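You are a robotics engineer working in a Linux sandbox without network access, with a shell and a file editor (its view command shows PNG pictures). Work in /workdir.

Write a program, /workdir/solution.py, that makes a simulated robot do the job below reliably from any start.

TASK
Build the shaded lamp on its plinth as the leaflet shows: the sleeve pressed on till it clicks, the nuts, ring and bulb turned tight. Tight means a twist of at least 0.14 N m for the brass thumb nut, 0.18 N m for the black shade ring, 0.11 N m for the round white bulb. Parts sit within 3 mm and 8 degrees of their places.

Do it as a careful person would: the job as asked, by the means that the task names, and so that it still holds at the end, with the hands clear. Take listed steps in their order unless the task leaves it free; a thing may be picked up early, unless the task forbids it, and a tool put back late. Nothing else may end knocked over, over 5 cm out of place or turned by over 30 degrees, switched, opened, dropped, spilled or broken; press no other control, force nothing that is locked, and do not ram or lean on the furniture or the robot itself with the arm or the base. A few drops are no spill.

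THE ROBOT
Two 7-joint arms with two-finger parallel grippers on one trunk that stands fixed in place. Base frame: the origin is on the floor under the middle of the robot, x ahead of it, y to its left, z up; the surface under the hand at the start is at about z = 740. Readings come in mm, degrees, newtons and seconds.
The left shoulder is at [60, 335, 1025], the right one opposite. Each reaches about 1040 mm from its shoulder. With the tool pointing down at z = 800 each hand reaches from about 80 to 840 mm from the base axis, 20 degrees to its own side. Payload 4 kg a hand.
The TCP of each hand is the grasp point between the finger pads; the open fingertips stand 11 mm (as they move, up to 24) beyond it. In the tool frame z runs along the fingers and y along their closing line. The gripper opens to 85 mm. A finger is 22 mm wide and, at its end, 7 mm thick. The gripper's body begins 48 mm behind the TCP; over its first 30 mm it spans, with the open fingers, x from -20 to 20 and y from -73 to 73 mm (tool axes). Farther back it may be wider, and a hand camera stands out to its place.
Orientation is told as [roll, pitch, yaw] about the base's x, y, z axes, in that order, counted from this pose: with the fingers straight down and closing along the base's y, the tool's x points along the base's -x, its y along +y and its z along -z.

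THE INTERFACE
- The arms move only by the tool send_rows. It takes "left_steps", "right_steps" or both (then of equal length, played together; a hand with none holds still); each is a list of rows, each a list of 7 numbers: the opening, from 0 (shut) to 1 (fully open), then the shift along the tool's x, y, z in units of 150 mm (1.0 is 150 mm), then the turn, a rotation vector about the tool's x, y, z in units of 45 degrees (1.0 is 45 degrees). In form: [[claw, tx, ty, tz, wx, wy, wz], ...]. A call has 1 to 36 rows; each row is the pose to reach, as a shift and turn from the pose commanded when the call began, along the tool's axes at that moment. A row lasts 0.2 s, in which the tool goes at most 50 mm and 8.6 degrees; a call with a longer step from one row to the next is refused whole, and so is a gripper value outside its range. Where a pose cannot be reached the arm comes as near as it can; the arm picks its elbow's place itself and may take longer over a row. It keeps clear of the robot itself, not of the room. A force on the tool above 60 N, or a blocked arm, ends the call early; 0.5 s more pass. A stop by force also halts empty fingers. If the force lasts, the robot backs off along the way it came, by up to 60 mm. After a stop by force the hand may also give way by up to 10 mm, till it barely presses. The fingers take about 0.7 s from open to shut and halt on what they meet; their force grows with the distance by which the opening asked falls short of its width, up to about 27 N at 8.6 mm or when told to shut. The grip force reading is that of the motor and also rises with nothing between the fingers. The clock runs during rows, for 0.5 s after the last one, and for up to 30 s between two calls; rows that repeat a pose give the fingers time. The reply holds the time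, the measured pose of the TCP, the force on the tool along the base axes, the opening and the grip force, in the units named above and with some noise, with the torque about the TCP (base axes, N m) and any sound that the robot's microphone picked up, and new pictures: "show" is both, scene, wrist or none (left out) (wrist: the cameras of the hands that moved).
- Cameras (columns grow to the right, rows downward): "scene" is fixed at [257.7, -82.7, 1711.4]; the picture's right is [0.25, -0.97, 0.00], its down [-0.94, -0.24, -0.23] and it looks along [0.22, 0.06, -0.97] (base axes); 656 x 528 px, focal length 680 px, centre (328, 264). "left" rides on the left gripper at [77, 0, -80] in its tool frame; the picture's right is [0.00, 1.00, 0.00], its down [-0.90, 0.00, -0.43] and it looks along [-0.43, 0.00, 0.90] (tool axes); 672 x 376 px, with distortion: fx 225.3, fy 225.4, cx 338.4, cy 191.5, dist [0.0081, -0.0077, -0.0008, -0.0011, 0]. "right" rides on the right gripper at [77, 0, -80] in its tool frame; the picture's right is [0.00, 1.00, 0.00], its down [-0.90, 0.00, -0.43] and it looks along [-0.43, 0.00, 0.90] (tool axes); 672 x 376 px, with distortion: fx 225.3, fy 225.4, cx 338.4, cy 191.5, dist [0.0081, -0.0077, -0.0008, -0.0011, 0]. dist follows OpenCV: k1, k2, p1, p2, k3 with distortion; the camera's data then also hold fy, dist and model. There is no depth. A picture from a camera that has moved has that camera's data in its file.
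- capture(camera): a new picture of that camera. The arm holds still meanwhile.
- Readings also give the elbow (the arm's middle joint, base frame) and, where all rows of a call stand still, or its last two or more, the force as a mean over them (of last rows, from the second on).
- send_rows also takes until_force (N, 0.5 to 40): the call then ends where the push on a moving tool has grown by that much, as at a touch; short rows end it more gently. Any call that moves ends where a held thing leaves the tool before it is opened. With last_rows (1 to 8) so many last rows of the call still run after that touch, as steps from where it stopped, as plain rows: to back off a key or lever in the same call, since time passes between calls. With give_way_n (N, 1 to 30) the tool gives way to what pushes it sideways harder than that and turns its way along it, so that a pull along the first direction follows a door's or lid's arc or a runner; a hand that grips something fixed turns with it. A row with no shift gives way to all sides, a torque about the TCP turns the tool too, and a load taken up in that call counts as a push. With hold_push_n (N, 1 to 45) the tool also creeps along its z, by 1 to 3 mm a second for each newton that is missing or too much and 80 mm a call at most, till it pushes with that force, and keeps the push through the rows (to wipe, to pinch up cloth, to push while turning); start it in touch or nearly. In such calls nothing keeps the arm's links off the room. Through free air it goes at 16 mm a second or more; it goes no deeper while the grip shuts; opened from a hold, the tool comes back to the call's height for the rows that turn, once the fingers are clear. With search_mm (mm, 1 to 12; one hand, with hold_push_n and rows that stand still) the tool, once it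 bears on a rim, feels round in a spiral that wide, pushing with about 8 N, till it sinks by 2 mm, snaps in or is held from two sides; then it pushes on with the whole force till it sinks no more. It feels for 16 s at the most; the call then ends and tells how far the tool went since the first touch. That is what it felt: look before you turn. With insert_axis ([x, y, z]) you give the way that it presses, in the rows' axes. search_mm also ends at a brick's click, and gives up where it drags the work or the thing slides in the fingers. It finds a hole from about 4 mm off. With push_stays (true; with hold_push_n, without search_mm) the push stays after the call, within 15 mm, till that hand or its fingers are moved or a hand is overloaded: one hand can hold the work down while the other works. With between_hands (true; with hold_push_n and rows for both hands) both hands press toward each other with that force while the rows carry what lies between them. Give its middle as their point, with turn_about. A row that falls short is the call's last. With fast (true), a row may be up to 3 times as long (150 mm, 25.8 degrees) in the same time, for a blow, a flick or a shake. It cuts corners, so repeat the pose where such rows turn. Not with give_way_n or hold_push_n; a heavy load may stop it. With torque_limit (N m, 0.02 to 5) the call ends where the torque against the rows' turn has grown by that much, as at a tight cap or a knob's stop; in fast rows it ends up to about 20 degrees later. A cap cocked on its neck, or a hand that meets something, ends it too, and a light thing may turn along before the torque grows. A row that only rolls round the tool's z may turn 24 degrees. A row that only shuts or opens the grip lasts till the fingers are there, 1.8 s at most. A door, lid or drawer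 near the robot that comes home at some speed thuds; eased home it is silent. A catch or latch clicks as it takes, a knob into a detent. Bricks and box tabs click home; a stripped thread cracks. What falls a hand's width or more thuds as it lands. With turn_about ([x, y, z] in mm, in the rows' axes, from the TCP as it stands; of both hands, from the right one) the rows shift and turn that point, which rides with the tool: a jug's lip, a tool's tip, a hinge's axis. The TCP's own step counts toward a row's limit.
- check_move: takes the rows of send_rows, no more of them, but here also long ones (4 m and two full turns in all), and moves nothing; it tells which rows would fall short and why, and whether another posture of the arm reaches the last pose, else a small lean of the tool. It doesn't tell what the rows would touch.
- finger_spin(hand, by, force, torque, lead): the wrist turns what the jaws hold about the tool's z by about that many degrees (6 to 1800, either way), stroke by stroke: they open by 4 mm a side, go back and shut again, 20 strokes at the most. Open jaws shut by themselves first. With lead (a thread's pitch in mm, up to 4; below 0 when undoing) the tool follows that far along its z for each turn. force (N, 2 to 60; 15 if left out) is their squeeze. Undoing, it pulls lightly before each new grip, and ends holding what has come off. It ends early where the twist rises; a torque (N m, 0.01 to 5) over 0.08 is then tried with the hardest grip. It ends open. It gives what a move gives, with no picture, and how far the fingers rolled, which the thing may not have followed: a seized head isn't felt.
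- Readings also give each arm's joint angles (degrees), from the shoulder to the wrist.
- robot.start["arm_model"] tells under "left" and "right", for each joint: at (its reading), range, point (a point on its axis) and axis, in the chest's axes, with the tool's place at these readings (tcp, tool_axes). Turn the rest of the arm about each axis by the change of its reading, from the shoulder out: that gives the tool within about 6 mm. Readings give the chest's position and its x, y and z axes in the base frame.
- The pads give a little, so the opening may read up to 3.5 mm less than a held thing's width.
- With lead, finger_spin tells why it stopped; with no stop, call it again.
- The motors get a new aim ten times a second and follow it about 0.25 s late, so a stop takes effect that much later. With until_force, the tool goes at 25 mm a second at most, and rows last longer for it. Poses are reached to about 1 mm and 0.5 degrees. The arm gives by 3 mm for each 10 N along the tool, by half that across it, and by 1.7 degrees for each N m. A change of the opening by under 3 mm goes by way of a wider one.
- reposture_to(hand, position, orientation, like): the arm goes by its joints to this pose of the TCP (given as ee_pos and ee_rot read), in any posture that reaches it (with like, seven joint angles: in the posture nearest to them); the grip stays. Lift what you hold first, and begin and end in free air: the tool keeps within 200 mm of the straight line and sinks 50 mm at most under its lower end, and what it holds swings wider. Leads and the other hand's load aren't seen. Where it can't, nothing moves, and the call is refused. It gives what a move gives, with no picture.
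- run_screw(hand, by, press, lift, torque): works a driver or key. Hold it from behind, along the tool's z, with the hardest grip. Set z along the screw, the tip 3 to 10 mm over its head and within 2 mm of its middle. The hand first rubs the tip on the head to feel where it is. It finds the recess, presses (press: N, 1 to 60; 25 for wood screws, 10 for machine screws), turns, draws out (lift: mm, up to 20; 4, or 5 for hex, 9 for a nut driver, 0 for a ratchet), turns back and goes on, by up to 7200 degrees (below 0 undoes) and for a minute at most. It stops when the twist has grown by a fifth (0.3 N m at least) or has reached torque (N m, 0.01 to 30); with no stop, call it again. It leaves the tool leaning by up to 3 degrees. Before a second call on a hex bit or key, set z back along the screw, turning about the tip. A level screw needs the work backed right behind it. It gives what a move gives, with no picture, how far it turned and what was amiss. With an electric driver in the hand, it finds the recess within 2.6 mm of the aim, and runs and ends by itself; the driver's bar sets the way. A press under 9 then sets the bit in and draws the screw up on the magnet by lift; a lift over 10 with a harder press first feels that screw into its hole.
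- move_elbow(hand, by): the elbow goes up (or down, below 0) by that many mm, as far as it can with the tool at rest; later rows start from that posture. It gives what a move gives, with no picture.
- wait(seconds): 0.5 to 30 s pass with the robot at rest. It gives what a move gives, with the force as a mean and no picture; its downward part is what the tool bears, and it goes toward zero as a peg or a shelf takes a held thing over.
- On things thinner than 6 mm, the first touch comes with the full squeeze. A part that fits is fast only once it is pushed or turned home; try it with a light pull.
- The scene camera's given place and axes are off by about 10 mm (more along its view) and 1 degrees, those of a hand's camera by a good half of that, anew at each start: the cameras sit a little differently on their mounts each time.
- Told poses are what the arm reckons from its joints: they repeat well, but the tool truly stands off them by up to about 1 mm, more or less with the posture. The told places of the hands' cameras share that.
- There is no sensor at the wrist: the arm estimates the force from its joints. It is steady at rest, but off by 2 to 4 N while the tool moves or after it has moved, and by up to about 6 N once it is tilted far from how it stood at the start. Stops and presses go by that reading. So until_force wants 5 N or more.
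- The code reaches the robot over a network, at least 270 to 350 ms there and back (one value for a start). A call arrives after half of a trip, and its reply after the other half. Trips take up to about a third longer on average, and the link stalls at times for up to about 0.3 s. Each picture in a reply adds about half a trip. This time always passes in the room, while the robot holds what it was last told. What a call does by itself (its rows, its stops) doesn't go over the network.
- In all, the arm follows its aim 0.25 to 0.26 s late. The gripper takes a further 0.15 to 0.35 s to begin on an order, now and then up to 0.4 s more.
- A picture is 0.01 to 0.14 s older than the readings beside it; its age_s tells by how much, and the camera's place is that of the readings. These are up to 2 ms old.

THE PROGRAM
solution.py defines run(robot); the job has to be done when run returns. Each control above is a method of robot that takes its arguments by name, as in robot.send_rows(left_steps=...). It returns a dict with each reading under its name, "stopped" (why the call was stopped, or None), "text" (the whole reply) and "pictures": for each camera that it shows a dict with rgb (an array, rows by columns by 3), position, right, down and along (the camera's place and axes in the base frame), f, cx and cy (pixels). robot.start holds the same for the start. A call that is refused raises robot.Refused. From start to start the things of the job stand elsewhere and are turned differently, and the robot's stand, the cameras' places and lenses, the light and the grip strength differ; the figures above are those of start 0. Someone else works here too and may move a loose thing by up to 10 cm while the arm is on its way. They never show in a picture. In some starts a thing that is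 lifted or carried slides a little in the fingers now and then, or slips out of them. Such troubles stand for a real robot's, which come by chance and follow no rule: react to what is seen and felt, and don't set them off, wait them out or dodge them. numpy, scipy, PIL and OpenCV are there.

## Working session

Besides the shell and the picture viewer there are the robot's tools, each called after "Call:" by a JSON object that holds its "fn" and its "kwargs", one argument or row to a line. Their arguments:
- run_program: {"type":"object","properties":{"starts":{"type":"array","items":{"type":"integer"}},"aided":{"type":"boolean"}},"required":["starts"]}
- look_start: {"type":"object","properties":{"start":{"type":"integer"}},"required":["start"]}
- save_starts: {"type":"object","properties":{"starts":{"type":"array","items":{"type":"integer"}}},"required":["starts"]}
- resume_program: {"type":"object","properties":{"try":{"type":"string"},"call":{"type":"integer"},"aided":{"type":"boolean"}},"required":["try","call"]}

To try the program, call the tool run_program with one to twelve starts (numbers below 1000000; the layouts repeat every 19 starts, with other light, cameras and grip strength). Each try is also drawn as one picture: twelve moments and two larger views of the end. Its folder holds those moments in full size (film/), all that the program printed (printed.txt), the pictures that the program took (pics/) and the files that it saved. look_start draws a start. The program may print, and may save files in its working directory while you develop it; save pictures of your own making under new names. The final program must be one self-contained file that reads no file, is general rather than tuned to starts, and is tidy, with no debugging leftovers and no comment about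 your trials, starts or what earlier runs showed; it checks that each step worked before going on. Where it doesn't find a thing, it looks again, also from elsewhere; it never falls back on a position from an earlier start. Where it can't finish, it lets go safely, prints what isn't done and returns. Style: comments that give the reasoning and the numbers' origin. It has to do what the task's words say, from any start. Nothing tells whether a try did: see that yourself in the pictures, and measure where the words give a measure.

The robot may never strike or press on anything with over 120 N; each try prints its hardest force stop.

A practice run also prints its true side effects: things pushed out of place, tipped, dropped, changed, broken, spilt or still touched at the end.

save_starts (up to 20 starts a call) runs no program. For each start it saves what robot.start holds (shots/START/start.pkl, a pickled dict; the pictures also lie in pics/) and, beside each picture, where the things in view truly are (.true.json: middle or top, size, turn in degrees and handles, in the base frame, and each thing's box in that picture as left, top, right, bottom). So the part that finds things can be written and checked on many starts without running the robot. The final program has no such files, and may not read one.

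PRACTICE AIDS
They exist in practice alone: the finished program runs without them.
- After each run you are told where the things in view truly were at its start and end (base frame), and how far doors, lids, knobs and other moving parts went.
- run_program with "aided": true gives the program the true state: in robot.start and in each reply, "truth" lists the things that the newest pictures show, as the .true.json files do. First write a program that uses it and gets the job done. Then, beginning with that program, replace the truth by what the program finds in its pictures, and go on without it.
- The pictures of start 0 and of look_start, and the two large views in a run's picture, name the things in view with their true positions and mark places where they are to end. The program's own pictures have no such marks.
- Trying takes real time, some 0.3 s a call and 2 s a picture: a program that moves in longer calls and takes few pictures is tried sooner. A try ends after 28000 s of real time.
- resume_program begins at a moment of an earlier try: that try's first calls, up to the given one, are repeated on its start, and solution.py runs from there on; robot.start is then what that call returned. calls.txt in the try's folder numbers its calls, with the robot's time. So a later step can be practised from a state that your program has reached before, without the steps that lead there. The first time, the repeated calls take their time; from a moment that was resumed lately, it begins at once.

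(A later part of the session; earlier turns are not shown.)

```bash
cd /workdir && cat dev/lg.sh; W=230 dev/lg.sh 047_start199 480 730 | cut -c1-230 | head -120
```

```text
#!/bin/bash
# lg.sh RUN_startS [from_time to_time]: short log (no moves) or full log between robot times
f=/workdir/runs/$1/log.txt
if [ -z "$2" ]; then grep -v -E '^ *[0-9]+/ *[0-9]+ +([0-9]+ [LR] |pic|> (plan|find_lamp|see_held|look_round|inspect|put_on|screw))' $f | sed -E 's/^ *([0-9]+)\/ *[0-9]+ +/\1 /; s/, /,/g; s/true tilt/tt/' | cut -c1-${W:-200}
else awk -F/ -v a=$2 -v b=$3 '$1+0>=a && $1+0<=b' $f | grep -v -E ' pic |> (plan|find_lamp|see_held)' | sed -E 's/^ *([0-9]+)\/ *[0-9]+ +/\1 /; s/, /,/g; s/true tilt/tt/; s/hand\): //' | cut -c1-${W:-260}; fi
482 228 L 26  [575.8,56.5,811.2] [0.2,-0.1,-62.2] F [0.4,0.3,-0.3] Tz -0.01 w 28.8 0.2 j [63,-121]  
484 229 L 1  [576.1,56.4,812.0] [0.2,-0.1,-62.4] F [0.2,0.8,-2.1] Tz -0.04 w 21.6 3.3 j [63,-121]  
486 230 L 1  [576.1,56.4,812.0] [0.2,-0.1,-62.4] F [-0.2,0.8,0.7] Tz -0.03 w 21.6 11.3 j [63,-121]  
492 231 L 25  [575.9,56.4,811.2] [-0.2,-0.4,-2.2] F [-0.2,-1.0,1.0] Tz -0.11 w 21.6 11.9 j [60,134]  
493 232 L 1  [575.9,56.4,811.2] [-0.2,-0.3,-2.1] F [0.0,0.1,0.2] Tz -0.05 w 29.1 0.1 j [60,134]  
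499 233 L 25  [576.3,56.1,810.7] [0.0,-0.1,-63.2] F [-0.3,-0.2,0.6] Tz -0.04 w 29.1 0.1 j [63,-120]  
500 234 L 1  [576.2,56.1,810.7] [-0.1,-0.1,-63.4] F [0.5,0.8,0.5] Tz -0.08 w 21.6 3.0 j [64,-120]  
502 235 L 1  [576.2,56.1,810.8] [-0.1,-0.1,-63.4] F [0.6,0.9,-0.1] Tz -0.08 w 21.6 10.9 j [64,-120]  
508 236 L 25  [576.3,56.5,809.9] [0.0,0.0,-3.5] F [0.1,-0.8,-0.3] Tz -0.05 w 20.3 9.4 j [61,136]  
510 237 L 1  [576.3,56.6,810.0] [0.0,0.0,-3.3] F [-0.3,-0.9,0.3] Tz -0.01 w 28.8 0.1 j [61,135]  
516 238 L 26  [576.7,56.3,810.2] [0.0,-0.2,-62.8] F [0.7,-0.2,0.5] Tz -0.03 w 28.8 0.2 j [63,-120]  
517 239 L 1  [576.2,56.3,810.2] [-0.1,-0.2,-62.8] F [-0.5,-0.6,-0.3] Tz -0.02 w 21.6 2.8 j [64,-120]  
519 240 L 1  [576.2,56.3,810.2] [-0.1,-0.2,-62.8] F [0.2,-1.0,-0.2] Tz -0.05 w 21.6 11.1 j [64,-120]  
525 241 L 25  [576.4,56.4,809.6] [-0.1,0.0,-2.9] F [0.4,-0.9,0.0] Tz 0.16 w 21.6 11.8 j [60,135]  
526 242 L 1  [576.5,56.4,809.6] [-0.1,0.0,-3.0] F [0.4,0.3,0.0] Tz 0.15 w 29.1 0.1 j [60,136]  
532 243 L 26  [575.9,55.8,808.9] [0.2,-0.1,-62.1] F [-0.2,1.3,-1.1] Tz -0.02 w 29.1 0.1 j [63,-120]  
534 244 L 1  [576.2,56.2,809.2] [0.2,-0.1,-62.3] F [1.0,0.2,0.8] Tz -0.04 w 22.1 3.3 j [63,-120]  
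536 245 L 1  [576.2,56.2,809.2] [0.2,-0.1,-62.3] F [0.9,-0.4,0.3] Tz -0.05 w 22.1 11.6 j [63,-120]  
538 246 L 10  [576.1,56.6,808.8] [0.1,0.0,177.7] F [-0.8,0.2,0.8] Tz -0.04 w 20.3 8.8 j [57,-17]  
540 247 L 1  [576.1,56.5,808.9] [0.1,0.0,177.7] F [1.3,-0.2,0.4] Tz -0.02 w 28.8 0.1 j [57,-17]  
542 248 L 1  [576.1,56.5,808.9] [0.1,0.0,177.7] F [1.1,-0.3,0.8] Tz -0.01 w 20.3 16.7 j [57,-17]  
543 249 L 1  [576.1,56.5,808.9] [0.1,0.0,177.7] F [1.2,-0.1,0.7] Tz 0.0 w 20.3 20.6 j [57,-17]  
545 250 L 3  [576.1,56.6,808.8] [0.1,0.0,162.8] F [0.7,1.2,-0.5] Tz 0.13 w 20.3 20.7 j [56,-4]  
546 251 L 3  [576.1,56.8,808.8] [-0.1,0.0,147.9] F [0.6,0.4,-0.4] Tz 0.17 w 20.3 20.7 j [56,8]  
548 252 L 3  [576.2,56.7,808.7] [-0.3,0.0,132.8] F [-0.3,-0.3,-1.0] Tz 0.18 w 21.6 21.2 j [56,20]  
549 253 L 3  [576.2,57.1,808.8] [0.1,-0.2,118.0] F [-0.6,-0.1,0.6] Tz -0.01 w 22.1 20.9 j [56,33]  
550 254 L 1  [576.3,56.4,809.3] [0.1,0.0,117.7] F [0.2,0.1,-0.1] Tz -0.07 w 28.8 0.0 j [56,33]  
552 255 L 1  [576.4,56.4,809.4] [0.1,0.0,117.7] F [0.0,0.0,0.1] Tz -0.09 w 28.8 0.0 j [56,33]  
553 256 L 2  [576.3,56.1,849.7] [0.1,0.1,117.7] F [1.3,0.9,0.1] Tz -0.23 w 29.1 0.1 j [61,33]  
553 < screw tight True left -0.3
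553 > inspect thumb nut
554 257 L 1  [576.4,56.0,849.4] [0.1,0.0,117.7] F [0.6,0.5,-0.8] Tz -0.17 w 60.0 0.0 j [61,33]  
556 258 L 2  [632.1,87.7,847.3] [0.1,0.0,119.7] F [-0.9,-0.3,-0.1] Tz -0.01 w 60.0 0.1 j [67,36]  
558 260 L 4  [519.3,22.8,847.5] [-0.3,0.0,119.8] F [0.6,0.2,-0.9] Tz -0.09 w 60.0 0.0 j [56,25]  
559 262 L 2  [575.7,55.7,847.1] [0.1,0.0,120.1] F [-0.4,-1.3,-0.9] Tz -0.08 w 60.0 0.2 j [61,31]  
559 < find_lamp plinth moved [-0.2,-0.3,0.0] 0.28deg share 0.66 n 1008 [575.1,9.9,770.0] tilt 0 | err [0.1,-0.1,1.0] tt 0
559 < inspect left 0.0 shares [0.7,0.69,0.69] [576.0,54.9,786.5] tilt 0 | err [-0.0,-1.1,0.5] tt 0
559 ## The thumb nut is on.
559 === mount insert at call 263
559 > pick_up insert
559 < plan left final True lean 0 grasp [0.0,0.0,34.1] open 46 picktilt 0 posture [12.8,42.5,-32.3,450.5] -> [575.1,9.9,779.4] tilt 0 posture [3.1,64.0,-52.9,616.8]
562 265 L 1  [575.5,55.7,847.5] [-0.1,0.0,120.2] F [0.2,-0.4,-0.6] Tz -0.09 w 46.1 0.0 j [61,31]  
564 266 L 4  [462.4,88.5,841.0] [-0.2,0.1,120.1] F [1.2,-0.1,-0.2] Tz -0.13 w 46.1 0.1 j [46,27]  
566 268 L 4  [350.0,23.1,841.7] [-0.3,0.0,120.2] F [0.8,0.6,0.2] Tz -0.13 w 46.1 0.1 j [41,11]  
568 270 L 2  [406.5,55.4,840.2] [0.2,0.0,120.1] F [-1.6,-0.2,-0.1] Tz 0.02 w 46.1 0.0 j [43,20]  
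568 locate insert (87,87) [406.8,55.6,761.0] tilt 0 | err [-0.2,-0.4,0.0] tt 0 1.0s
568 < plan left final True lean 0 grasp [0.0,0.0,34.1] open 46 picktilt 0 posture [12.7,42.5,-32.3,450.7] -> [575.1,9.9,779.4] tilt 0 posture [3.1,64.0,-52.9,616.8]
571 273 L 1  [406.5,55.6,841.3] [0.2,0.0,120.1] F [-1.5,0.0,0.0] Tz -0.08 w 46.1 0.0 j [44,20]  
575 274 L 14 f9 [406.6,55.4,785.6] [0.2,-0.1,120.1] F [0.8,1.0,0.3] Tz 0.13 w 46.1 0.1 j [35,19]  
577 275 L 1  [406.6,55.3,786.0] [0.2,0.0,120.1] F [0.7,1.2,0.4] Tz 0.08 w 28.0 21.1 j [35,19]  
577 > put_on insert
580 276 L 11  [528.3,-35.0,837.9] [0.3,0.1,133.7] F [0.2,0.0,-0.9] Tz -0.06 w 28.0 21.0 j [61,10]  
583 278 L 6  [584.8,54.6,842.5] [-0.1,0.0,133.8] F [-0.4,0.7,-0.8] Tz -0.09 w 28.0 20.9 j [62,20]  
585 280 L 5  [575.7,9.8,838.8] [-0.1,0.0,133.8] F [0.8,0.8,0.2] Tz 0.06 w 28.0 20.9 j [63,15]  
585 < see_held moved [-0.0,0.4,-1.3] 0.0deg shares [0.59,0.22,0.15,0.61] [575.3,9.6,815.5] tilt 0 | err [0.3,-0.4,1.5] tt 1
585 < find_lamp holder moved [-0.0,0.6,-0.0] 0.37deg share 0.59 n 729 [575.1,10.5,780.4] tilt 0 | err [0.1,-0.5,-0.6] tt 0
587 282 L 1  [576.3,10.4,823.9] [-0.1,0.1,133.8] F [0.3,1.1,0.4] Tz 0.03 w 28.0 20.8 j [61,15]  
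590 283 L 8 f6 [576.1,10.4,813.7] [-0.1,0.0,133.8] F [-0.2,0.9,1.0] Tz 0.07 w 28.0 20.7 j [60,15] row 8 (left TOUCH; cmd now lies on the row's line,as far along as the tool got 
591 284 L 1  [576.0,10.4,813.6] [-0.1,0.0,133.8] F [0.0,1.0,0.1] Tz 0.06 w 36.8 0.0 j [60,15]  
592 285 L 3  [576.1,10.5,848.4] [-0.1,0.0,133.8] F [0.6,0.7,-1.0] Tz -0.08 w 36.8 0.0 j [64,15]  
592 > inspect insert
594 286 L 1  [576.3,10.4,848.8] [-0.1,0.0,133.8] F [0.8,-0.1,-0.7] Tz -0.06 w 60.8 0.0 j [64,15]  
595 287 L 2  [620.9,56.4,852.0] [0.2,0.0,135.0] F [-0.1,0.0,0.5] Tz -0.1 w 60.8 0.0 j [68,20]  
597 289 L 4  [530.0,-35.0,853.5] [-0.2,0.0,135.1] F [0.4,1.0,-1.0] Tz -0.06 w 60.8 0.0 j [63,8]  
597 off [0.9,0.5,1.1]
599 291 L 2  [574.8,9.9,852.0] [0.2,0.0,135.0] F [-0.6,-0.9,-0.2] Tz -0.02 w 60.8 0.0 j [65,14]  
599 < find_lamp holder moved [0.5,-0.3,0.0] 0.03deg share 0.60 n 691 [575.6,10.2,780.4] tilt 0 | err [0.6,-0.8,-0.6] tt 0
599 < inspect left 3.0 shares [0.61,0.61,0.62] [575.6,10.2,791.4] tilt 0 | err [0.6,0.2,2.4] tt 0
599 ## The insert is not on yet: the insert is not on its seat.
599 > recover
601 293 L 1  [574.7,10.3,852.0] [0.0,-0.1,135.0] F [-0.7,0.6,0.5] Tz -0.04 w 60.8 0.1 j [65,14]  
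601 > straighten
603 294 L 6  [574.9,10.6,1000.0] [0.0,0.0,135.0] F [0.3,-0.4,-0.6] Tz -0.04 w 60.8 0.0 j [87,14]  
611 295 L reposture_to  [399.9,259.7,1059.6] [-0.2,7.9,25.1] F [1.3,-0.3,0.4] Tz -0.01 w 60.8 0.0 j [83,140]  
611 === mount insert at call 295
611 > pick_up insert
611 < plan left final True lean 0 grasp [0.0,0.0,34.1] open 46 picktilt 0 posture [-101.7,64.3,-53.2,617.6] -> [575.6,10.2,779.4] tilt 0 posture [-86.6,64.0,-52.9,617.1]
613 297 L 1  [399.7,260.3,1059.5] [-0.2,7.9,25.1] F [0.7,-0.8,0.2] Tz -0.03 w 45.6 0.1 j [83,140]  
616 298 L 9  [542.7,68.2,871.3] [0.3,0.1,29.1] F [0.2,0.2,0.1] Tz -0.07 w 45.6 0.0 j [63,107]  
616 off [-1.2,1.2,-0.2]
618 300 L 4  [605.9,-45.5,871.1] [0.4,0.2,29.1] F [-0.9,0.0,-0.3] Tz -0.08 w 45.6 0.2 j [80,107]  
618 off [-1.3,1.0,-0.4]
621 302 L 2  [575.4,9.6,869.8] [-0.1,0.1,29.1] F [-0.1,0.4,0.4] Tz 0.13 w 45.6 0.0 j [70,106]  
621 off [-0.2,-0.6,-1.7]
621 locate insert (87,87) NONE 0.3s
621 > look_round
623 304 L 1  [575.8,9.8,870.1] [-0.2,0.1,29.1] F [0.2,-0.1,0.7] Tz 0.08 w 85.1 0.1 j [69,106]  
625 305 L 5  [532.0,73.0,988.9] [-0.1,4.9,20.1] F [0.7,0.6,-0.2] Tz -0.09 w 85.1 0.0 j [82,120]  
628 307 L 5  [552.2,-35.5,893.8] [18.1,-12.1,-4.7] F [-1.0,-0.3,0.2] Tz -0.04 w 85.1 0.0 j [81,119]  
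631 309 L 7  [582.3,185.5,910.9] [-0.2,-7.9,19.8] F [-0.3,0.6,-0.3] Tz 0.02 w 85.1 0.0 j [58,122]  
633 311 L 4  [460.7,221.8,889.3] [-0.2,7.6,40.3] F [0.5,-1.3,-0.1] Tz -0.07 w 85.1 0.1 j [56,115]  
636 313 L 7  [523.9,239.1,911.9] [0.1,-0.1,95.1] F [-0.2,0.8,0.0] Tz -0.08 w 85.1 0.0 j [58,66]  
639 315 L 9  [442.0,177.6,920.7] [0.1,-4.9,160.0] F [1.7,1.1,-1.3] Tz 0.03 w 85.1 0.1 j [61,-2]  
642 317 L 5  [446.7,59.6,919.0] [10.0,-5.0,-170.1] F [0.7,0.8,-0.3] Tz -0.06 w 85.1 0.1 j [55,-30]  
642 locate insert (120,192) NONE 0.5s
642 > look_round
647 319 L 16  [379.6,441.3,1060.3] [0.0,0.4,69.9] F [0.6,0.0,-1.1] Tz -0.1 w 85.1 0.0 j [76,130]  
650 320 R 13  [531.6,-51.9,987.5] [-0.3,5.1,-19.8] F [-1.7,2.5,-2.9] Tz 0.16 w 85.1 0.1 j [83,123]  
650 off [-0.9,1.1,-1.5]
652 322 R 5  [553.1,54.2,893.7] [-18.1,-11.8,5.0] F [-0.7,1.3,-1.7] Tz -0.05 w 85.1 0.1 j [81,124]  
656 324 R 7  [582.2,-164.3,911.2] [0.0,-8.1,-19.8] F [-0.7,-0.8,-1.2] Tz 0.03 w 85.1 0.2 j [57,126]  
656 off [-0.3,1.3,-0.7]
659 326 R 4  [460.3,-202.3,888.6] [-0.1,8.1,-40.0] F [0.4,0.9,-1.7] Tz 0.07 w 85.1 0.0 j [56,121]  
662 328 R 7  [523.8,-219.4,912.5] [0.1,0.0,-94.9] F [1.3,2.1,-2.9] Tz 0.08 w 85.1 0.0 j [58,70]  
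665 330 R 9  [442.0,-157.6,921.7] [0.3,-5.0,-159.9] F [-0.2,0.1,-4.0] Tz 0.03 w 85.1 0.1 j [62,2]  
668 332 R 5  [446.7,-41.0,918.2] [-9.9,-5.1,169.8] F [0.3,1.2,-1.9] Tz 0.03 w 85.1 0.0 j [57,-26]  
668 locate insert (120,192) NONE 0.8s
668 > look_round
673 334 R 16  [379.9,-440.4,1059.4] [0.3,0.2,-70.0] F [-0.4,0.9,-1.3] Tz 0.08 w 85.1 0.1 j [76,131]  
677 335 L 12  [528.2,78.1,989.6] [-0.1,5.0,65.1] F [0.5,0.4,-1.0] Tz -0.16 w 85.1 0.0 j [75,86]  
681 337 L 7  [599.1,68.0,889.1] [18.0,11.9,115.1] F [0.1,0.2,-0.3] Tz -0.05 w 85.1 0.3 j [76,55]  
684 339 L 8  [589.1,178.1,912.0] [-0.2,-8.0,65.2] F [-0.3,-0.1,-1.3] Tz -0.18 w 85.1 0.1 j [64,88]  
686 341 L 5  [436.7,234.0,889.7] [0.0,7.8,84.9] F [-0.2,0.8,0.2] Tz 0.0 w 85.1 0.0 j [46,90]  
689 343 L 7  [517.4,235.5,912.1] [0.4,0.0,140.2] F [-0.1,1.2,-1.4] Tz -0.05 w 85.1 0.0 j [57,34]  
692 345 L 9  [441.5,183.4,920.8] [0.0,-5.0,-154.9] F [-0.1,1.4,-0.3] Tz 0.02 w 85.1 0.0 j [60,-31]  
694 347 L 5  [424.3,52.4,918.7] [10.0,-5.0,-124.8] F [-0.5,2.3,-0.5] Tz -0.04 w 85.1 0.1 j [45,-69]  
694 locate insert (120,192) NONE 0.9s
694 > look_round
701 349 L 20  [382.5,422.0,1053.6] [-0.3,0.5,77.7] F [-0.3,0.5,0.0] Tz 0.03 w 85.1 0.1 j [75,122]  
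702 350 L 1  [380.6,440.0,1060.0] [-0.2,0.2,69.9] F [0.2,-0.2,-0.6] Tz -0.14 w 85.1 0.1 j [76,132]  
```

```bash
cd /workdir && grep -v '^ *[0-9]*/ *[0-9]*    ' runs/047_start206/log.txt | cut -c1-220 | sed -n 1,110p
```

```text
   0/   0  > survey
   5/   7  > look_round
  28/  38  > look_round
  55/ 131   locate shade (120, 192) [526.4, -184.5, 762.5] tilt 0 | err [1.4, 0.5, -0.5] true tilt 0 17.6s
  55/ 156   locate holder (120, 192) [507.2, 196.6, 759.0] tilt 0 | err [0.2, -0.4, -0.0] true tilt 0 25.1s
  55/ 170   locate bulb (120, 192) [408.3, -204.0, 791.2] tilt 0 | err [1.3, 1.0, 0.2] true tilt 0 14.0s
  55/ 182   locate shade ring (120, 192) [379.8, -123.5, 758.2] tilt 0 | err [0.8, 0.5, 0.2] true tilt 0 11.8s
  55/ 194   locate sleeve (120, 192) [372.4, 1.3, 771.9] tilt 0 | err [0.4, 0.3, -0.1] true tilt 0 12.2s
  55/ 206   locate insert (120, 192) [389.4, 250.6, 761.0] tilt 0 | err [0.4, -0.4, -0.0] true tilt 0 12.1s
  55/ 217   locate thumb nut (120, 192) [341.9, 116.1, 749.1] tilt 42 | err [0.9, -0.9, 1.1] true tilt 40 10.4s
  55/ 227   locate thumb nut (120, 192) [615.7, 272.6, 746.0] tilt 0 | err [0.7, -1.4, -0.0] true tilt 0 10.7s
  55/ 227  < survey board [475.4, 10.2, 740.0] foot [1.3459e+02 5.0000e-02] mounts [[3.4, 0.4, 7.2, 0.5, -0.2, -0.3], [3.3, -2.0, 6.1, -0.2, 0.3, 0.1]] plinth [525.2, 10.2, 752.8]
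  55/ 227 === mount holder at call 34
  55/ 227  > pick_up holder
  55/ 227  > plan holder
  90/ 250  < plan left final True lean 0 grasp [0.0, 0.0, 23.8] open 62 picktilt 0 posture [-27.9, 43.6, -33.4, 472.1] -> [525.2, 10.2, 774.8] tilt 0 posture [-34.0, 57.0, -46.8, 573.7]
  99/ 262   locate holder (87, 87) [507.1, 196.5, 759.0] tilt 0 | err [0.1, -0.5, -0.0] true tilt 0 1.7s
  99/ 262  > plan holder
  99/ 264  < plan left final True lean 0 grasp [0.0, 0.0, 23.8] open 62 picktilt 0 posture [-28.0, 43.6, -33.3, 472.0] -> [525.2, 10.2, 774.8] tilt 0 posture [-34.0, 57.0, -46.8, 573.7]
 109/ 271  > put_on holder
 116/ 286  > see_held
 116/ 286  < see_held moved [-0.3, 0.0, 0.2] 0.0deg shares [0.52, 0.32, 0.23, 0.53] [525.3, 11.1, 812.9] tilt 0 | err [0.3, 0.1, 0.9] true tilt 0
 116/ 286  > find_lamp holder
 116/ 286  < find_lamp plinth moved [0.1, -0.6, 0.0] 0.09deg share 0.60 n 581 [525.2, 9.6, 770.3] tilt 0 | err [0.2, -0.4, 1.3] true tilt 0
 125/ 298  > inspect holder
 132/ 308  > find_lamp holder
 132/ 308  < find_lamp plinth moved [0.0, 0.1, -0.0] 0.10deg share 0.55 n 924 [525.2, 9.7, 770.3] tilt 0 | err [0.2, -0.3, 1.3] true tilt 0
 132/ 308  < inspect left -1.4 shares [0.59, 0.59, 0.55] [525.2, 9.7, 780.4] tilt 0 | err [-0.8, -0.3, -0.6] true tilt 0
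 132/ 308 ## The holder is on.
 132/ 308 === mount thumb nut at call 64
 132/ 308  > pick_up thumb nut
 132/ 308  > plan thumb nut
 132/ 333  < plan left final False lean 40 grasp [7.4, 0.0, 29.2] open 40 picktilt 10 posture [-84.6, 45.0, -28.9, 390.9] -> [425.4, -44.9, 752.0] tilt 0 posture [-114.6, 40.8, -36.9, 510.1]
 154/ 345   locate thumb nut (87, 87) [341.0, 114.3, 751.9] tilt 45 | err [0.0, -2.7, 3.9] true tilt 40 0.8s
 154/ 345  > plan thumb nut
 154/ 372  < plan left final False lean 40 grasp [7.4, 0.0, 29.2] open 40 picktilt 21 posture [-93.1, 56.0, -32.3, 411.3] -> [425.4, -44.9, 752.0] tilt 0 posture [-114.6, 40.8, -36.9, 510.1]
 178/ 378  > set_down
 181/ 381  ! set_down stopped in row 8 (left hand): the held thing left the tool; the commanded pose is now the measured one
 181/ 381 ## The thumb nut is not on yet: stopped in row 8 (left hand): the held thing left the tool; the commanded pose is now the measured one.
 181/ 381  > recover
 183/ 383  > straighten
 188/ 388 === mount thumb nut at call 80
 188/ 388  > pick_up thumb nut
 188/ 388  > plan thumb nut
 188/ 392  < plan left final False lean 0 grasp [0.0, 0.0, 29.0] open 40 picktilt 40 posture [-8.3, 64.9, -3.2, 323.9] -> [425.4, -44.9, 752.0] tilt 0 posture [-18.3, 50.4, -40.4, 531.5]
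 200/ 406   locate thumb nut (87, 87) [338.0, 84.3, 746.0] tilt 180 | err [0.0, -0.7, -0.0] true tilt 180 1.4s
 200/ 406  > plan thumb nut
 216/ 429  < plan right final False lean 140 grasp [11.7, 0.0, -14.2] open 40 picktilt 40 posture [26.2, 63.5, -1.7, 424.6] -> [428.2, 60.0, 764.8] tilt 100 posture [113.8, 41.3, -37.4, 519.3]
 228/ 443   locate thumb nut (87, 87) [338.4, 86.7, 746.0] tilt 180 | err [0.4, 1.7, -0.0] true tilt 180 1.2s
 228/ 444   locate insert (87, 87) NONE 0.9s
 228/ 444  > plan thumb nut
 228/ 461  < plan right final False lean 140 grasp [11.7, 0.0, -14.2] open 40 picktilt 40 posture [26.6, 63.5, -1.9, 427.0] -> [428.2, 60.0, 764.8] tilt 100 posture [113.8, 41.3, -37.4, 519.3]
 246/ 466  > set_down
 250/ 472  > see_held
 250/ 472  < see_held moved [-2.6, 1.2, 2.6] 0.0deg shares [0.39, 0.44, 0.38, 0.44] [426.7, 65.6, 780.5] tilt 100 | err [1.7, 1.6, -2.5] true tilt 100
 257/ 479  > pick_up thumb nut
 257/ 479  > plan thumb nut
 257/ 499  < plan right final False lean 60 grasp [19.9, 0.0, 19.5] open 40 picktilt 40 posture [31.7, 92.3, -37.4, 642.7] -> [426.2, -46.3, 754.1] tilt 15 posture [127.8, 46.7, -41.4, 491.6]
 279/ 512   locate thumb nut (87, 87) [424.0, 60.7, 763.1] tilt 91 | err [1.0, 1.7, 1.1] true tilt 90 1.0s
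 279/ 512  > plan thumb nut
 279/ 532  < plan right final False lean 50 grasp [16.1, 0.0, 21.5] open 40 picktilt 41 posture [30.3, 93.2, -37.6, 643.3] -> [426.2, -46.3, 754.4] tilt 15 posture [114.4, 40.0, -38.5, 477.3]
 300/ 538  > set_down
 303/ 545  > see_held
 303/ 545  < see_held moved [-0.0, 1.5, 0.7] 0.0deg shares [0.64, 0.64, 0.54, 0.51] [426.7, -44.2, 780.4] tilt 15 | err [2.7, 0.8, 1.4] true tilt 14
 309/ 553  > pick_up thumb nut
 309/ 553  > plan thumb nut
 309/ 555  < plan right final False lean 0 grasp [0.0, 0.0, 29.0] open 40 picktilt 15 posture [33.8, 57.1, -34.4, 492.1] -> [425.3, 65.1, 752.1] tilt 0 posture [48.3, 51.9, -42.0, 545.6]
 319/ 566   locate thumb nut (87, 87) [427.5, -45.4, 758.0] tilt 0 | err [1.5, 0.6, -0.0] true tilt 0 1.2s
 319/ 566  > plan thumb nut
 319/ 568  < plan right final True lean 0 grasp [0.0, 0.0, 29.0] open 40 picktilt 0 posture [50.2, 44.1, -34.0, 472.4] -> [525.2, -35.3, 780.7] tilt 0 posture [50.4, 56.5, -46.5, 561.4]
 328/ 574  > put_on thumb nut
 334/ 586  > see_held
 334/ 586  < see_held moved [-0.0, 1.6, 0.0] 0.0deg shares [0.67, 0.13, 0.22, 0.68] [526.8, -35.7, 812.2] tilt 0 | err [1.8, 0.3, 0.2] true tilt 0
 334/ 586  > find_lamp thumb nut
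 334/ 586  < find_lamp plinth moved [1.4, 1.1, -0.0] 0.04deg share 0.48 n 894 [526.6, 10.8, 770.3] tilt 0 | err [1.6, 0.8, 1.3] true tilt 0
 345/ 601  > inspect thumb nut
 355/ 612  > find_lamp thumb nut
 355/ 612  < find_lamp plinth moved [-0.5, 0.6, 0.0] 0.11deg share 0.50 n 942 [526.2, 11.4, 770.3] tilt 0 | err [1.2, 0.4, 1.3] true tilt 0
 355/ 612  < inspect left 4.1 shares [0.28, 0.63, 0.64] [526.1, -33.6, 790.8] tilt 0 | err [1.1, 1.4, -0.2] true tilt 0
 355/ 612  > screw thumb nut
 361/ 616  > find_axis thumb nut
 375/ 631  < find_axis [526.12 -33.77] was [526.1, -33.6, 784.8] z 785.2 share 0.23 [526.1, -33.8, 791.2] tilt 0 | err [1.1, 1.2, 0.2] true tilt 0
 519/ 866  < screw tight True left -0.3
 519/ 866  > inspect thumb nut
 526/ 874  > find_lamp thumb nut
 526/ 875  < find_lamp plinth moved [-1.0, -1.1, -0.0] 0.96deg share 0.55 n 976 [525.2, 10.3, 770.3] tilt 0 | err [0.2, 0.3, 1.3] true tilt 0
 526/ 875  < inspect left -0.6 shares [0.62, 0.62, 0.36] [524.4, -34.7, 786.1] tilt 0 | err [0.4, 1.3, 0.1] true tilt 0
 526/ 875 ## The thumb nut is on.
 526/ 875 === mount thumb nut at call 222
 526/ 875  > pick_up thumb nut
 526/ 875  > plan thumb nut
 526/ 882  < plan right final False lean 50 grasp [12.5, 0.0, 28.9] open 40 picktilt 50 posture [-103.8, 61.6, -4.1, 682.0] -> [431.0, 68.7, 753.6] tilt 15 posture [103.3, 39.0, -37.1, 520.4]
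 542/ 895   locate thumb nut (87, 87) NONE 1.1s
 542/ 895  > look_round
 570/ 922   locate thumb nut (120, 192) NONE 0.5s
 570/ 922  > look_round
 598/ 952   locate thumb nut (120, 192) NONE 0.7s
 598/ 952  > look_round
 624/ 978   locate thumb nut (120, 192) NONE 0.8s
 624/ 978  > look_round
 652/1008   locate thumb nut (120, 192) NONE 1.1s
 652/1008  ! pick_up the thumb nut is not to be seen
 652/1008 ## The thumb nut is not on yet: the thumb nut is not to be seen.
 652/1008  > recover
 652/1008  > straighten
 666/1018  > make_room thumb nut
 666/1018  > pick_up insert
 666/1018  > plan insert
 666/1019  < plan left final False lean 0 grasp [0.0, 0.0, 34.1] open 46 picktilt 0 posture [-87.5, 33.7, -21.9, 347.5] -> [430.3, 75.1, 752.1] tilt 0 posture [-83.0, 43.4, -33.2, 458.2]
 677/1031   locate insert (87, 87) [389.6, 250.9, 761.0] tilt 0 | err [0.6, -0.1, -0.0] true tilt 0 1.0s
```

```bash
cd /workdir && cat dev/src/d_find.py; cat dev/lib.py
```

```text
# ---------------------------------------------------------------- the bench

def sheet_of_points(xs, ys, z):
    x, y = np.meshgrid(xs, ys, indexing='ij')
    return np.dstack([x, y, np.zeros(x.shape) + z])


def colour_map(views, name, points):
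    """The share of the pictures that show that colour at each point; 0 where none sees it."""
    total, weights = 0, 1e-3
    for view in views:
        uv, depth = view.project(points)
        weight = view.sees(uv, depth) * (250 / np.maximum(depth, 200)) ** 2
        total, weights = total + weight * lookup(view.colour(name), uv) / 255, weights + weight
    return np.float32(total / weights)


def mat_colour(views):
    """The mat is the one large green thing: about a tenth of a picture from above the bench."""
    pixels = np.vstack([cv2.resize(v.rgb, None, fx=0.25, fy=0.25, interpolation=cv2.INTER_AREA).reshape(-1, 3)
                        for v in views]).astype(np.float32)
    green = np.log(pixels + 30) @ [-0.5, 1, -0.5]
    return np.median(pixels[green > np.percentile(green, 93)], 0)


def find_board(views, table):
    """The board's pose to a few mm: a green oblong with the brown plinth behind its middle.
    Its x points to the back. Returns None if there is no such thing."""
    cell = 4
    points = sheet_of_points(np.arange(-100, 1200, cell), np.arange(-750, 750, cell), table + BOARD.height)
    mat, wood = colour_map(views, 'mat', points), colour_map(views, 'wood', points)
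    patch, best = sheet_of_points(*[np.arange(-80, 81) * cell] * 2, 0), (0.6, None)
    for yaw in np.arange(-75, 76, 1.5):
        u, v, _ = np.moveaxis(patch @ turn(UP, yaw), 2, 0)
        beyond = np.maximum(abs(u) - 121, abs(v) - 264)
        plinth = (abs(u - PLINTH_BACK) < 50) & (abs(v) < 70)
        inner, border, margin = (beyond < 0) & ~plinth, (beyond > -20) & (beyond < 0), (beyond > 0) & (beyond < 20)
        green = 0.5 * inner / inner.sum() + 0.5 * border / border.sum() - margin / margin.sum()
        score = cv2.filter2D(mat, -1, np.float32(green)) + cv2.filter2D(wood, -1, np.float32(0.5 * plinth / plinth.sum()))
        top = np.unravel_index(score.argmax(), score.shape)
        if score[top] > best[0]:
            best = score[top], Pose([*points[top][:2], table], turn(UP, yaw))
    return best[1]


class Bench:
    """The board with what is fixed on and round it, as maps of heights in the board's frame."""

    CELL, CORNER, CELLS = 1.5, np.array([-330.0, -600.0]), (540, 800)

    def __init__(self, board, spots):
        """spots are points seen in the room; those on the leaflet tell where its foot stands."""
        self.board = board
        u, v = np.indices(self.CELLS) * self.CELL + self.CORNER[:, None, None]
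        self.ground = np.float32(BOARD.height * ((abs(u) < 125) & (abs(v) < 268)))
        self.ground[(abs(u - PLINTH_BACK) < 62) & (abs(v) < 34)] = 23       # the plinth's four blocks
        self.ground[(abs(u - PLINTH_BACK) < 24) & (abs(v) < 83)] = 23
        block = (abs(u - BULB_BLOCK[0]) < 24) & (abs(v - BULB_BLOCK[1]) < 24)
        self.ground[block & (np.hypot(u - BULB_BLOCK[0], v - BULB_BLOCK[1]) > 17)] = 35

        lean = math.tan(math.radians(36))       # of the leaflets, which are 265 mm high
        x, y, z = board.inverse()(spots).T
        on = (x > 130) & (x - lean * z > 110) & (x - lean * z < 260) & (abs(y) < 200) & (z > 20) & (z < 260)
        foot = np.array([140.0, 0.0])           # if it is not made out: close behind the board
        if on.sum() > 30:
            foot = least_squares(lambda f: (x - lean * z - f[0] - f[1] * y)[on], [np.median((x - lean * z)[on]), 0],
                                 loss='cauchy', f_scale=3).x
        self.foot = foot
        self.elsewhere = (u > foot[0] + foot[1] * v + 8) | (v < -305)       # drawings, and another kit
        neighbour = v < -287
        self.barred = np.float32(np.maximum.reduce([
            self.ground, np.clip((u + 4 - np.where(neighbour, 112, foot[0] + foot[1] * v)) / lean, 0, 270),
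            35 * block, 13 * (neighbour & (u > -127)), 48 * ((v < -305) & (u > -127))]))    # the next board and its things

    def cell(self, points):
        local = (points - self.board.p) @ self.board.R
        index = np.rint((local[..., :2] - self.CORNER) / self.CELL).astype(int)
        return index[..., 0].clip(0, self.CELLS[0] - 1), index[..., 1].clip(0, self.CELLS[1] - 1)

    def relief(self, things, margin, wary=True):
        """A function that tells how far points are above the bench with these things on it.
        All is taken as wider (or narrower) by the margin, and, if wary, as high as it may be."""
        tops = np.zeros(self.CELLS, np.float32)
        for thing in things:
            points = thing.pose(thing.shape.skin)
            np.maximum.at(tops, self.cell(points), points[:, 2] - self.board.p[2])
        heights = cv2.morphologyEx(tops, cv2.MORPH_CLOSE, np.ones((5, 5), np.uint8))
        disc = cv2.getStructuringElement(cv2.MORPH_ELLIPSE, [2 * round(abs(margin) / self.CELL) + 1] * 2)
        heights = (cv2.dilate if margin > 0 else cv2.erode)(np.maximum(heights, self.barred if wary else self.ground), disc)
        return lambda points: points[..., 2] - self.board.p[2] - heights[self.cell(points)]

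    def support(self, things):
        """A function that tells how far sets of points would fall till they rest. A map of heights
        has no overhangs, so up to 30 % of them may pass a thing by, as under the sleeve's flange."""
        firm, loose = (self.relief(some, -1.5, False) for some in ([t for t in things if t.shape in (PLINTH, HOLDER)], things))
        return lambda points: np.minimum(firm(points).min(-1), np.percentile(loose(points), 30, axis=-1))


# ---------------------------------------------------------------- finding a part

def likeness(part, middles, axes, views):
    """For many poses at once (the shape's middles and axes): how well its outline lies on
    edges, and by how much its colour stands out. Returns a score of both, and how much of that
    colour shows on it and beside it."""
    shape, sums = part.shape, np.zeros((4, len(middles)))
    for view in views:
        uv, depth = view.project(middles)
        near = np.flatnonzero(view.sees(uv, depth) & (depth < 400))
        if not len(near):
            continue
        R, sight = axes[near], unit(view.pose.p - middles[near])
        z = R[:, :, 2]
        if shape.round:
            y = unit(np.cross(z, sight))
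            R = np.stack([np.cross(y, z), y, z], 2)
        rows, dots = shape.sketch(np.degrees(np.arccos((z * sight).sum(1))))
        back, origins = np.float32(R.swapaxes(1, 2)), np.float32(middles[near] - z * shape.middle[2])[:, None]
        uv, seen, normal = view.across(rows[..., :3] @ back + origins, rows[..., 3:6] @ back)
        shown = lookup(view.colour(part.colour), view.project(dots @ back + origins)[0]) / 255
        weight = seen.mean(1) ** 2 * (250 / np.maximum(depth[near], 200)) ** 2
        edge = (view.rough_edges(uv, normal) * seen).sum(1) / (seen.sum(1) + 1)
        sums[:, near] += weight * np.array([np.ones(len(near)), edge, shown[:, :24].mean(1), shown[:, 24:].mean(1)])
    edge, inside, beside = sums[1:] / (sums[0] + 0.3)
    return edge + 0.5 * inside - 0.6 * beside, inside, beside


def candidates(part, views, bench, others, places, was):
    """The likeliest poses of a part that lies somewhere among the places (a sheet of points).
    Poses are sown where its colour shows, let down onto the bench, and bred: the best of each
    patch and of each way up go on, with ever smaller random changes."""
    shape, rng, fall = part.shape, np.random.default_rng(0), bench.support(others)
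    places = places - fall(places[..., None, :])[..., None] * UP
    chance = np.maximum(*[colour_map(views, part.colour, places + height * UP)
                          for height in (0.72 * shape.height, min(shape.radius, shape.height / 2))])
    chance = cv2.blur(chance, [int(shape.radius / 2) | 1] * 2)
    lookalikes = [(o.pose(o.shape.middle), min(o.shape.radius, 22) + 6) for o in others if o.colour == part.colour and not o.home]
    lookalikes.append((bench.board(BULB_BLOCK), 0 if shape is BULB else 30))

    def taken(points):
        return bench.elsewhere[bench.cell(points)] | np.any(
            [np.linalg.norm((points - at)[..., :2], axis=-1) < radius for at, radius in lookalikes], 0)

    count = 2400 if part.colour == 'white' else 1200    # the table is white too
    where = places.reshape(-1, 3)[evenly((chance ** 2 * ~taken(places)).ravel() + 1e-9, count)]
    where[:, 2] = 0     # x, y and the height of the gap under it
    tilts = rng.choice([0, 0, 0, 0, 20, 45, 70, 90, 105, 180] if shape.round and shape is not SHADE else [0, 0, 0, 12, 25, 35], count)
    axes = Rotation.from_euler('zyz', np.c_[rng.uniform(0, 360, count), tilts, rng.uniform(0, 360, count)], degrees=True)
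    if was:
        where[::8] = was(shape.middle) * [1, 1, 0] + rng.normal(size=(count // 8, 3)) * [3, 3, 0]
        axes[::16] = Rotation.from_matrix([was.R] * (count // 16))
    rims = np.float32(shape.rims[evenly(np.ones(len(shape.rims)), 80)] - shape.middle)
    kept = np.zeros((0, 16))    # score, where, middle, axes
    for size, keep in zip(np.geomspace(1, 0.12, 12), (90, 70, 50, 40, 30, 24, 18, 14, 12, 10, 8, 8)):
        R = axes.as_matrix()
        middles = where * [1, 1, 0]
        middles[:, 2] = where[:, 2] - fall(middles[:, None] + rims @ R.swapaxes(1, 2))
        score = likeness(part, middles, R, views)[0] - 0.004 * where[:, 2] - taken(middles)
        kept = np.vstack([kept, np.c_[score, where, middles, R.reshape(-1, 9)]])
        kept = kept[np.argsort(-kept[:, 0])]
        ways = kept[:, 9::3] if shape.round else kept[:, 7::3]
        chosen, left = [], np.ones(len(kept), bool)
        while left.any() and len(chosen) < keep:
            chosen.append(left.argmax())
            apart = np.linalg.norm(kept[:, 4:7] - kept[chosen[-1], 4:7], axis=1)
            left &= (apart > 0.6 * shape.radius) | (ways @ ways[chosen[-1]] < 0.8)
        kept = kept[chosen]
        children = kept[np.arange(max(6 * len(kept), 250)) % len(kept)]
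        noise = rng.normal(size=(len(children), 6)) * size * rng.choice([0.3, 1], (len(children), 1))
        where = children[:, 1:4] + noise[:, :3] * [*[2 + 0.15 * shape.radius] * 2, 2]
        where[:, 2] = np.maximum(where[:, 2], 0)
        axes = (Rotation.from_rotvec(noise[:, 3:] * ([25, 25, 25] if shape.radius < 30 else [8, 8, 20]), degrees=True)
                * Rotation.from_matrix(children[:, 7:].reshape(-1, 3, 3)))
    return [Pose(row[4:7] - row[9::3] * shape.middle[2], row[7:].reshape(3, 3)) for row in kept]


def locate(part, views, bench, others, places, was=None):
    """The part's pose if it shows among the places or where it was, else None."""
    shape, fall, found = part.shape, bench.support(others), []
    covers = [o for o in others if o.shape is not PLINTH]

    def gap(pose):
        """How far it is from resting on what is under it, tried a little to each side for the
        board's edge. However the bulb lies, its cap rests on something too."""
        return max(min(abs(fall(pose(rims) + [x, y, 0])) for x in (-2, 0, 2) for y in (-2, 0, 2))
                   for rims in [shape.rims] + [shape.rims[shape.rims[:, 2] < 25]] * (shape is BULB))

    def turned(pose, R):
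        return Pose(pose(shape.middle) - R @ shape.middle, R)

    poses = candidates(part, views, bench, others, places, was)
    for pose in poses[:3]:
        # Most things stand square, the small ones look alike from both ends, and a bulb that has
        # fallen over lies at 80 degrees.
        lying = [turn(UP, a) @ unit(pose.axis * [1, 1, 0]) + 0.18 * UP for a in (0, 25, -25) if shape is BULB and pose.tilt > 20]
        for axis in (UP, -UP, -pose.axis) if shape in (NUT, INSERT) else (UP, *lying):
            other = turned(pose, swing(pose.axis, axis) @ pose.R)
            poses.append(other.shifted(-fall(other(shape.rims)) * UP))
    for pose in poses:
        middle = pose(shape.middle)
        if any(np.linalg.norm(middle - o.pose(o.shape.middle)) < 0.75 * min(o.shape.radius, 20) + 4 for o in others):
            continue    # that is the other thing
        near = sorted((v for v in views if v.sees(*v.project(middle))), key=lambda v: np.linalg.norm(v.pose.p - middle))[:6]
        pose, share, amount = fit(shape, pose, near, (3, 3, 1), reach=3, covers=covers)
        score, inside, beside = np.ravel(likeness(part, pose(shape.middle)[None], pose.R[None], views))
        merit = share + 0.25 * score + 0.15 * inside - 0.45 * beside - 0.03 * min(gap(pose), 10 if shape is BULB else 5)
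        if len(near) > 1 and inside > 0.3 and merit > 0.54:
            found.append((merit + 0.1 * math.log(amount / len(near)) - 0.0002 * pose.tilt, pose, near))
    if not found:
        return None
    _, pose, near = max(found, key=lambda f: f[0])
    pose = fit(shape, pose, near, (3, 3, 2), reach=3, covers=covers)[0]
    # The ring looks the same either way up; it is taken to have kept its way.
    axis = -pose.axis if shape is RING and pose.axis @ (was.axis if was else UP) < 0 else pose.axis
    if shape is BULB and gap(turned(pose, np.eye(3))) < 6:
        axis = UP       # the ball may hide the cap, but nothing else would carry it so high
    way = np.sign(axis[2])
    flat = np.ptp(bench.relief(others, 1.5, False)(pose(shape.rims) * [1, 1, 0])) < 1
    if angle(axis, way * UP) < (25 if flat else 5):     # it can only be standing square
        # Either way up, a nut or the insert looks much alike. The true way explains more lines,
        # and is not seen 2 or 3 mm off the ground.
        ways = [best_fit(shape, turned(pose, bench.board.R * [w, 1, w] if shape.round else swing(axis, w * UP) @ pose.R),
                         np.outer((0, 2.5, -2.5) if shape in (NUT, INSERT) else [0], UP),
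                         near, (2, 2, 2), (0.01, 0.01, 0.01 if shape.round else 2), 2.5, covers)
                for w in ((1, -1) if shape in (NUT, INSERT) else [way])]
        pose = max(ways, key=lambda f: f[1] + 0.2 * math.log(f[2] + 1) - 0.04 * gap(f[0]))[0]
        drop = fall(pose(shape.rims))       # the ground's height is known better than its own
        return pose.shifted(-drop * UP) if abs(drop) < 3 else pose
    if shape.round:     # choose its y level, so that a hand can close along it
        level = unit(np.cross(UP, axis) + 0.03 * bench.board.R[:, 1])
        return turned(pose, Rotation.from_matrix(np.c_[np.cross(level, axis), level, axis]).as_matrix())
    return pose
import sys,json,glob,os,pickle,time
exec(''.join(open(f).read() for f in sorted(glob.glob('/workdir/dev/src/*.py'))))
def loadpic(f):
    d=json.load(open(f.replace('.png','.json'))); d['rgb']=cv2.imread(f)[:,:,::-1].copy(); return d
CAM=Pose([77,0,-80],np.array([[0,1,0],[-0.9024,0,-0.4309],[-0.4309,0,0.9024]]).T)
def mkview(f,mount=np.zeros(6),w=85):
    v=View(loadpic(f),mount); v.file=f; v.tool=v.told@CAM.inverse(); v.w=w
    return v
def getviews(run,side,cal=slice(1,8)):
    V=[mkview(f) for f in sorted(glob.glob(f'/workdir/runs/{run}/pics/*_{side}.png'))]
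    cf=f'/workdir/w/cal_{run}_{side}.npy'
    if os.path.exists(cf): m=np.load(cf)
    else:
        m=calibrate(V[cal])[0]; np.save(cf,m)
    for v in V: v.remount(m); blockhand(v)
    return V,m
def draw(v,items,c,half,out=300,gamma=0.8):
    uv,d=v.project(np.array(c,float)); s=out/(2*half*225/d)
    M=np.array([[-s,0,out/2+s*uv[0]],[0,-s,out/2+s*uv[1]]])
    im=cv2.warpAffine(np.ascontiguousarray((255*(v.rgb/255.)**gamma).astype(np.uint8)[:,:,::-1]),M,(out,out),flags=cv2.INTER_CUBIC)
    for shape,pose in items:
        rows=shape.outline(pose.inverse()(v.pose.p)); p,d=v.project(pose(rows[:,:3])); ok=v.sees(p,d)
        for q,o in zip(p@M[:,:2].T+M[:,2],ok): cv2.circle(im,(int(q[0]*16),int(q[1]*16)),14,(255,0,255) if o else (255,128,0),-1,cv2.LINE_AA,4)
    return im
def sheet(ims,n,f='/workdir/w/a.png'):
    ims=list(ims)+[np.zeros_like(ims[0])]*(-len(ims)%n)
    cv2.imwrite(f,np.vstack([np.hstack(ims[i:i+n]) for i in range(0,len(ims),n)]))
SH={'thumb nut':NUT,'contact insert':INSERT,'sleeve':SLEEVE,'shade ring':RING,'white bulb':BULB,'porcelain':HOLDER,'enamel':SHADE}
def truth(st):
    T={}
    for f in glob.glob(f'/workdir/shots/{st%19}/pics/*.true.json'):
        j=json.load(open(f))
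        for x in j if isinstance(j,list) else j['things']: T[(x['name'],tuple(x['centre']))]=x
    T=list(T.values())
    b=[t for t in T if t['name']=='shaded lamp work board'][0]
    B=Pose([*b['centre'][:2],752],turn(UP,b['yaw']+90))
    return T,B

def blockhand(v,w=85):
    for slab in hand_slabs(w)[:5]: v.block(v.tool(slab.reshape(-1,3)))
def views(run,lo,hi,w=40):
    s=pickle.load(open(sorted(glob.glob(f'/workdir/runs/{run}/state_*.pkl'))[0],'rb')); out=[]
    for f in sorted(glob.glob(f'/workdir/runs/{run}/pics/*.png')):
        n,side=os.path.basename(f)[:-4].split('_')
        if side!='scene' and lo<=int(n)<=hi:
            m,mat=s['arms'][side=='right'][:2]; v=mkview(f,m); v.mat=mat; blockhand(v,w); out.append(v)
    return out
def loadstate(run,n=None):
    fs=sorted(glob.glob(f'/workdir/runs/{run}/state_*.pkl'),key=lambda f:int(f.split('_')[-1][:-4]))
    s=pickle.load(open(fs[0] if n is None else f'/workdir/runs/{run}/state_{n}.pkl','rb')); P=lambda p:None if p is None else Pose(*p); b=P(s['board'])
    j=Job.__new__(Job); j.parts=kit(); j.plinth=Part('plinth',PLINTH,'wood',(0,0,0),0,None,home=True); j.arm=type('A',(),{'held':None})
    y=np.linspace(-100,100,40); j.bench=Bench(b,b(np.c_[s['foot'][0]+s['foot'][1]*y+50*math.tan(math.radians(36)),y,0*y+50]))
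    for t,(p,*r) in zip([j.plinth]+j.parts,s['things']): t.pose=P(p); t.placed,t.home,t.left,t.tight=r
    return j
def rate(part,pose,V,j):
    shape=part.shape; others=j.things(part); middle=pose(shape.middle)
    near=sorted((v for v in V if v.sees(*v.project(middle))),key=lambda v:np.linalg.norm(v.pose.p-middle))[:6]
    pose,share,amount=fit(shape,pose,near,(3,3,1),reach=3,covers=[o for o in others if o.shape is not PLINTH])
    sc,col,_=likeness(part,pose(shape.middle)[None],pose.R[None],V); gap=j.bench.support(others)(pose(shape.rims))
    return f'{pose(shape.middle).round(1)} tilt {pose.tilt:.0f} score {sc[0]:.2f} col {col[0]:.2f} share {share:.2f} amount {amount/max(len(near),1):.0f} n {len(near)} gap {gap:.1f}'
def at(part,c,axis): R=swing(UP,unit(np.array(axis,float))); return Pose(np.array(c)-R@part.shape.middle,R)
def loadfind(f):
    d=pickle.load(open(f,'rb')); s=d['state']; P=lambda p:None if p is None else Pose(*p); b=P(s['board'])
    j=Job.__new__(Job); j.parts=kit(); j.plinth=Part('plinth',PLINTH,'wood',(0,0,0),0,None,home=True); j.arm=type('A',(),{'held':None})
    y=np.linspace(-100,100,40); j.bench=Bench(b,b(np.c_[s['foot'][0]+s['foot'][1]*y+50*math.tan(math.radians(36)),y,0*y+50]))
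    for t,(p,*r) in zip([j.plinth]+j.parts,s['things']): t.pose=P(p); t.placed,t.home,t.left,t.tight=r
    V=[]
    for x in d['views']:
        v=View.__new__(View); v.__dict__.update(x); v.rgb=cv2.imdecode(x['rgb'],1); v.pose=Pose(*x['pose']); v.maps={}; V.append(v)
    return j,j.parts[d['part']],V,d['truth']
KEY={'plinth': 'lamp plinth', 'holder': 'porcelain', 'thumb nut': 'thumb nut', 'insert': 'contact insert', 'sleeve': 'sleeve', 'shade': 'enamel', 'shade ring': 'shade ring', 'bulb': 'white bulb'}
def err(part,pose,T):
    T=[t for t in T if KEY[part.name] in t['name']]
    if pose is None or not T: return None
    c=pose(part.shape.height/2*UP); t=min(T,key=lambda t:np.linalg.norm(c-t['centre']))
    return np.linalg.norm(c-t['centre']),pose.tilt,t['tilt']
```

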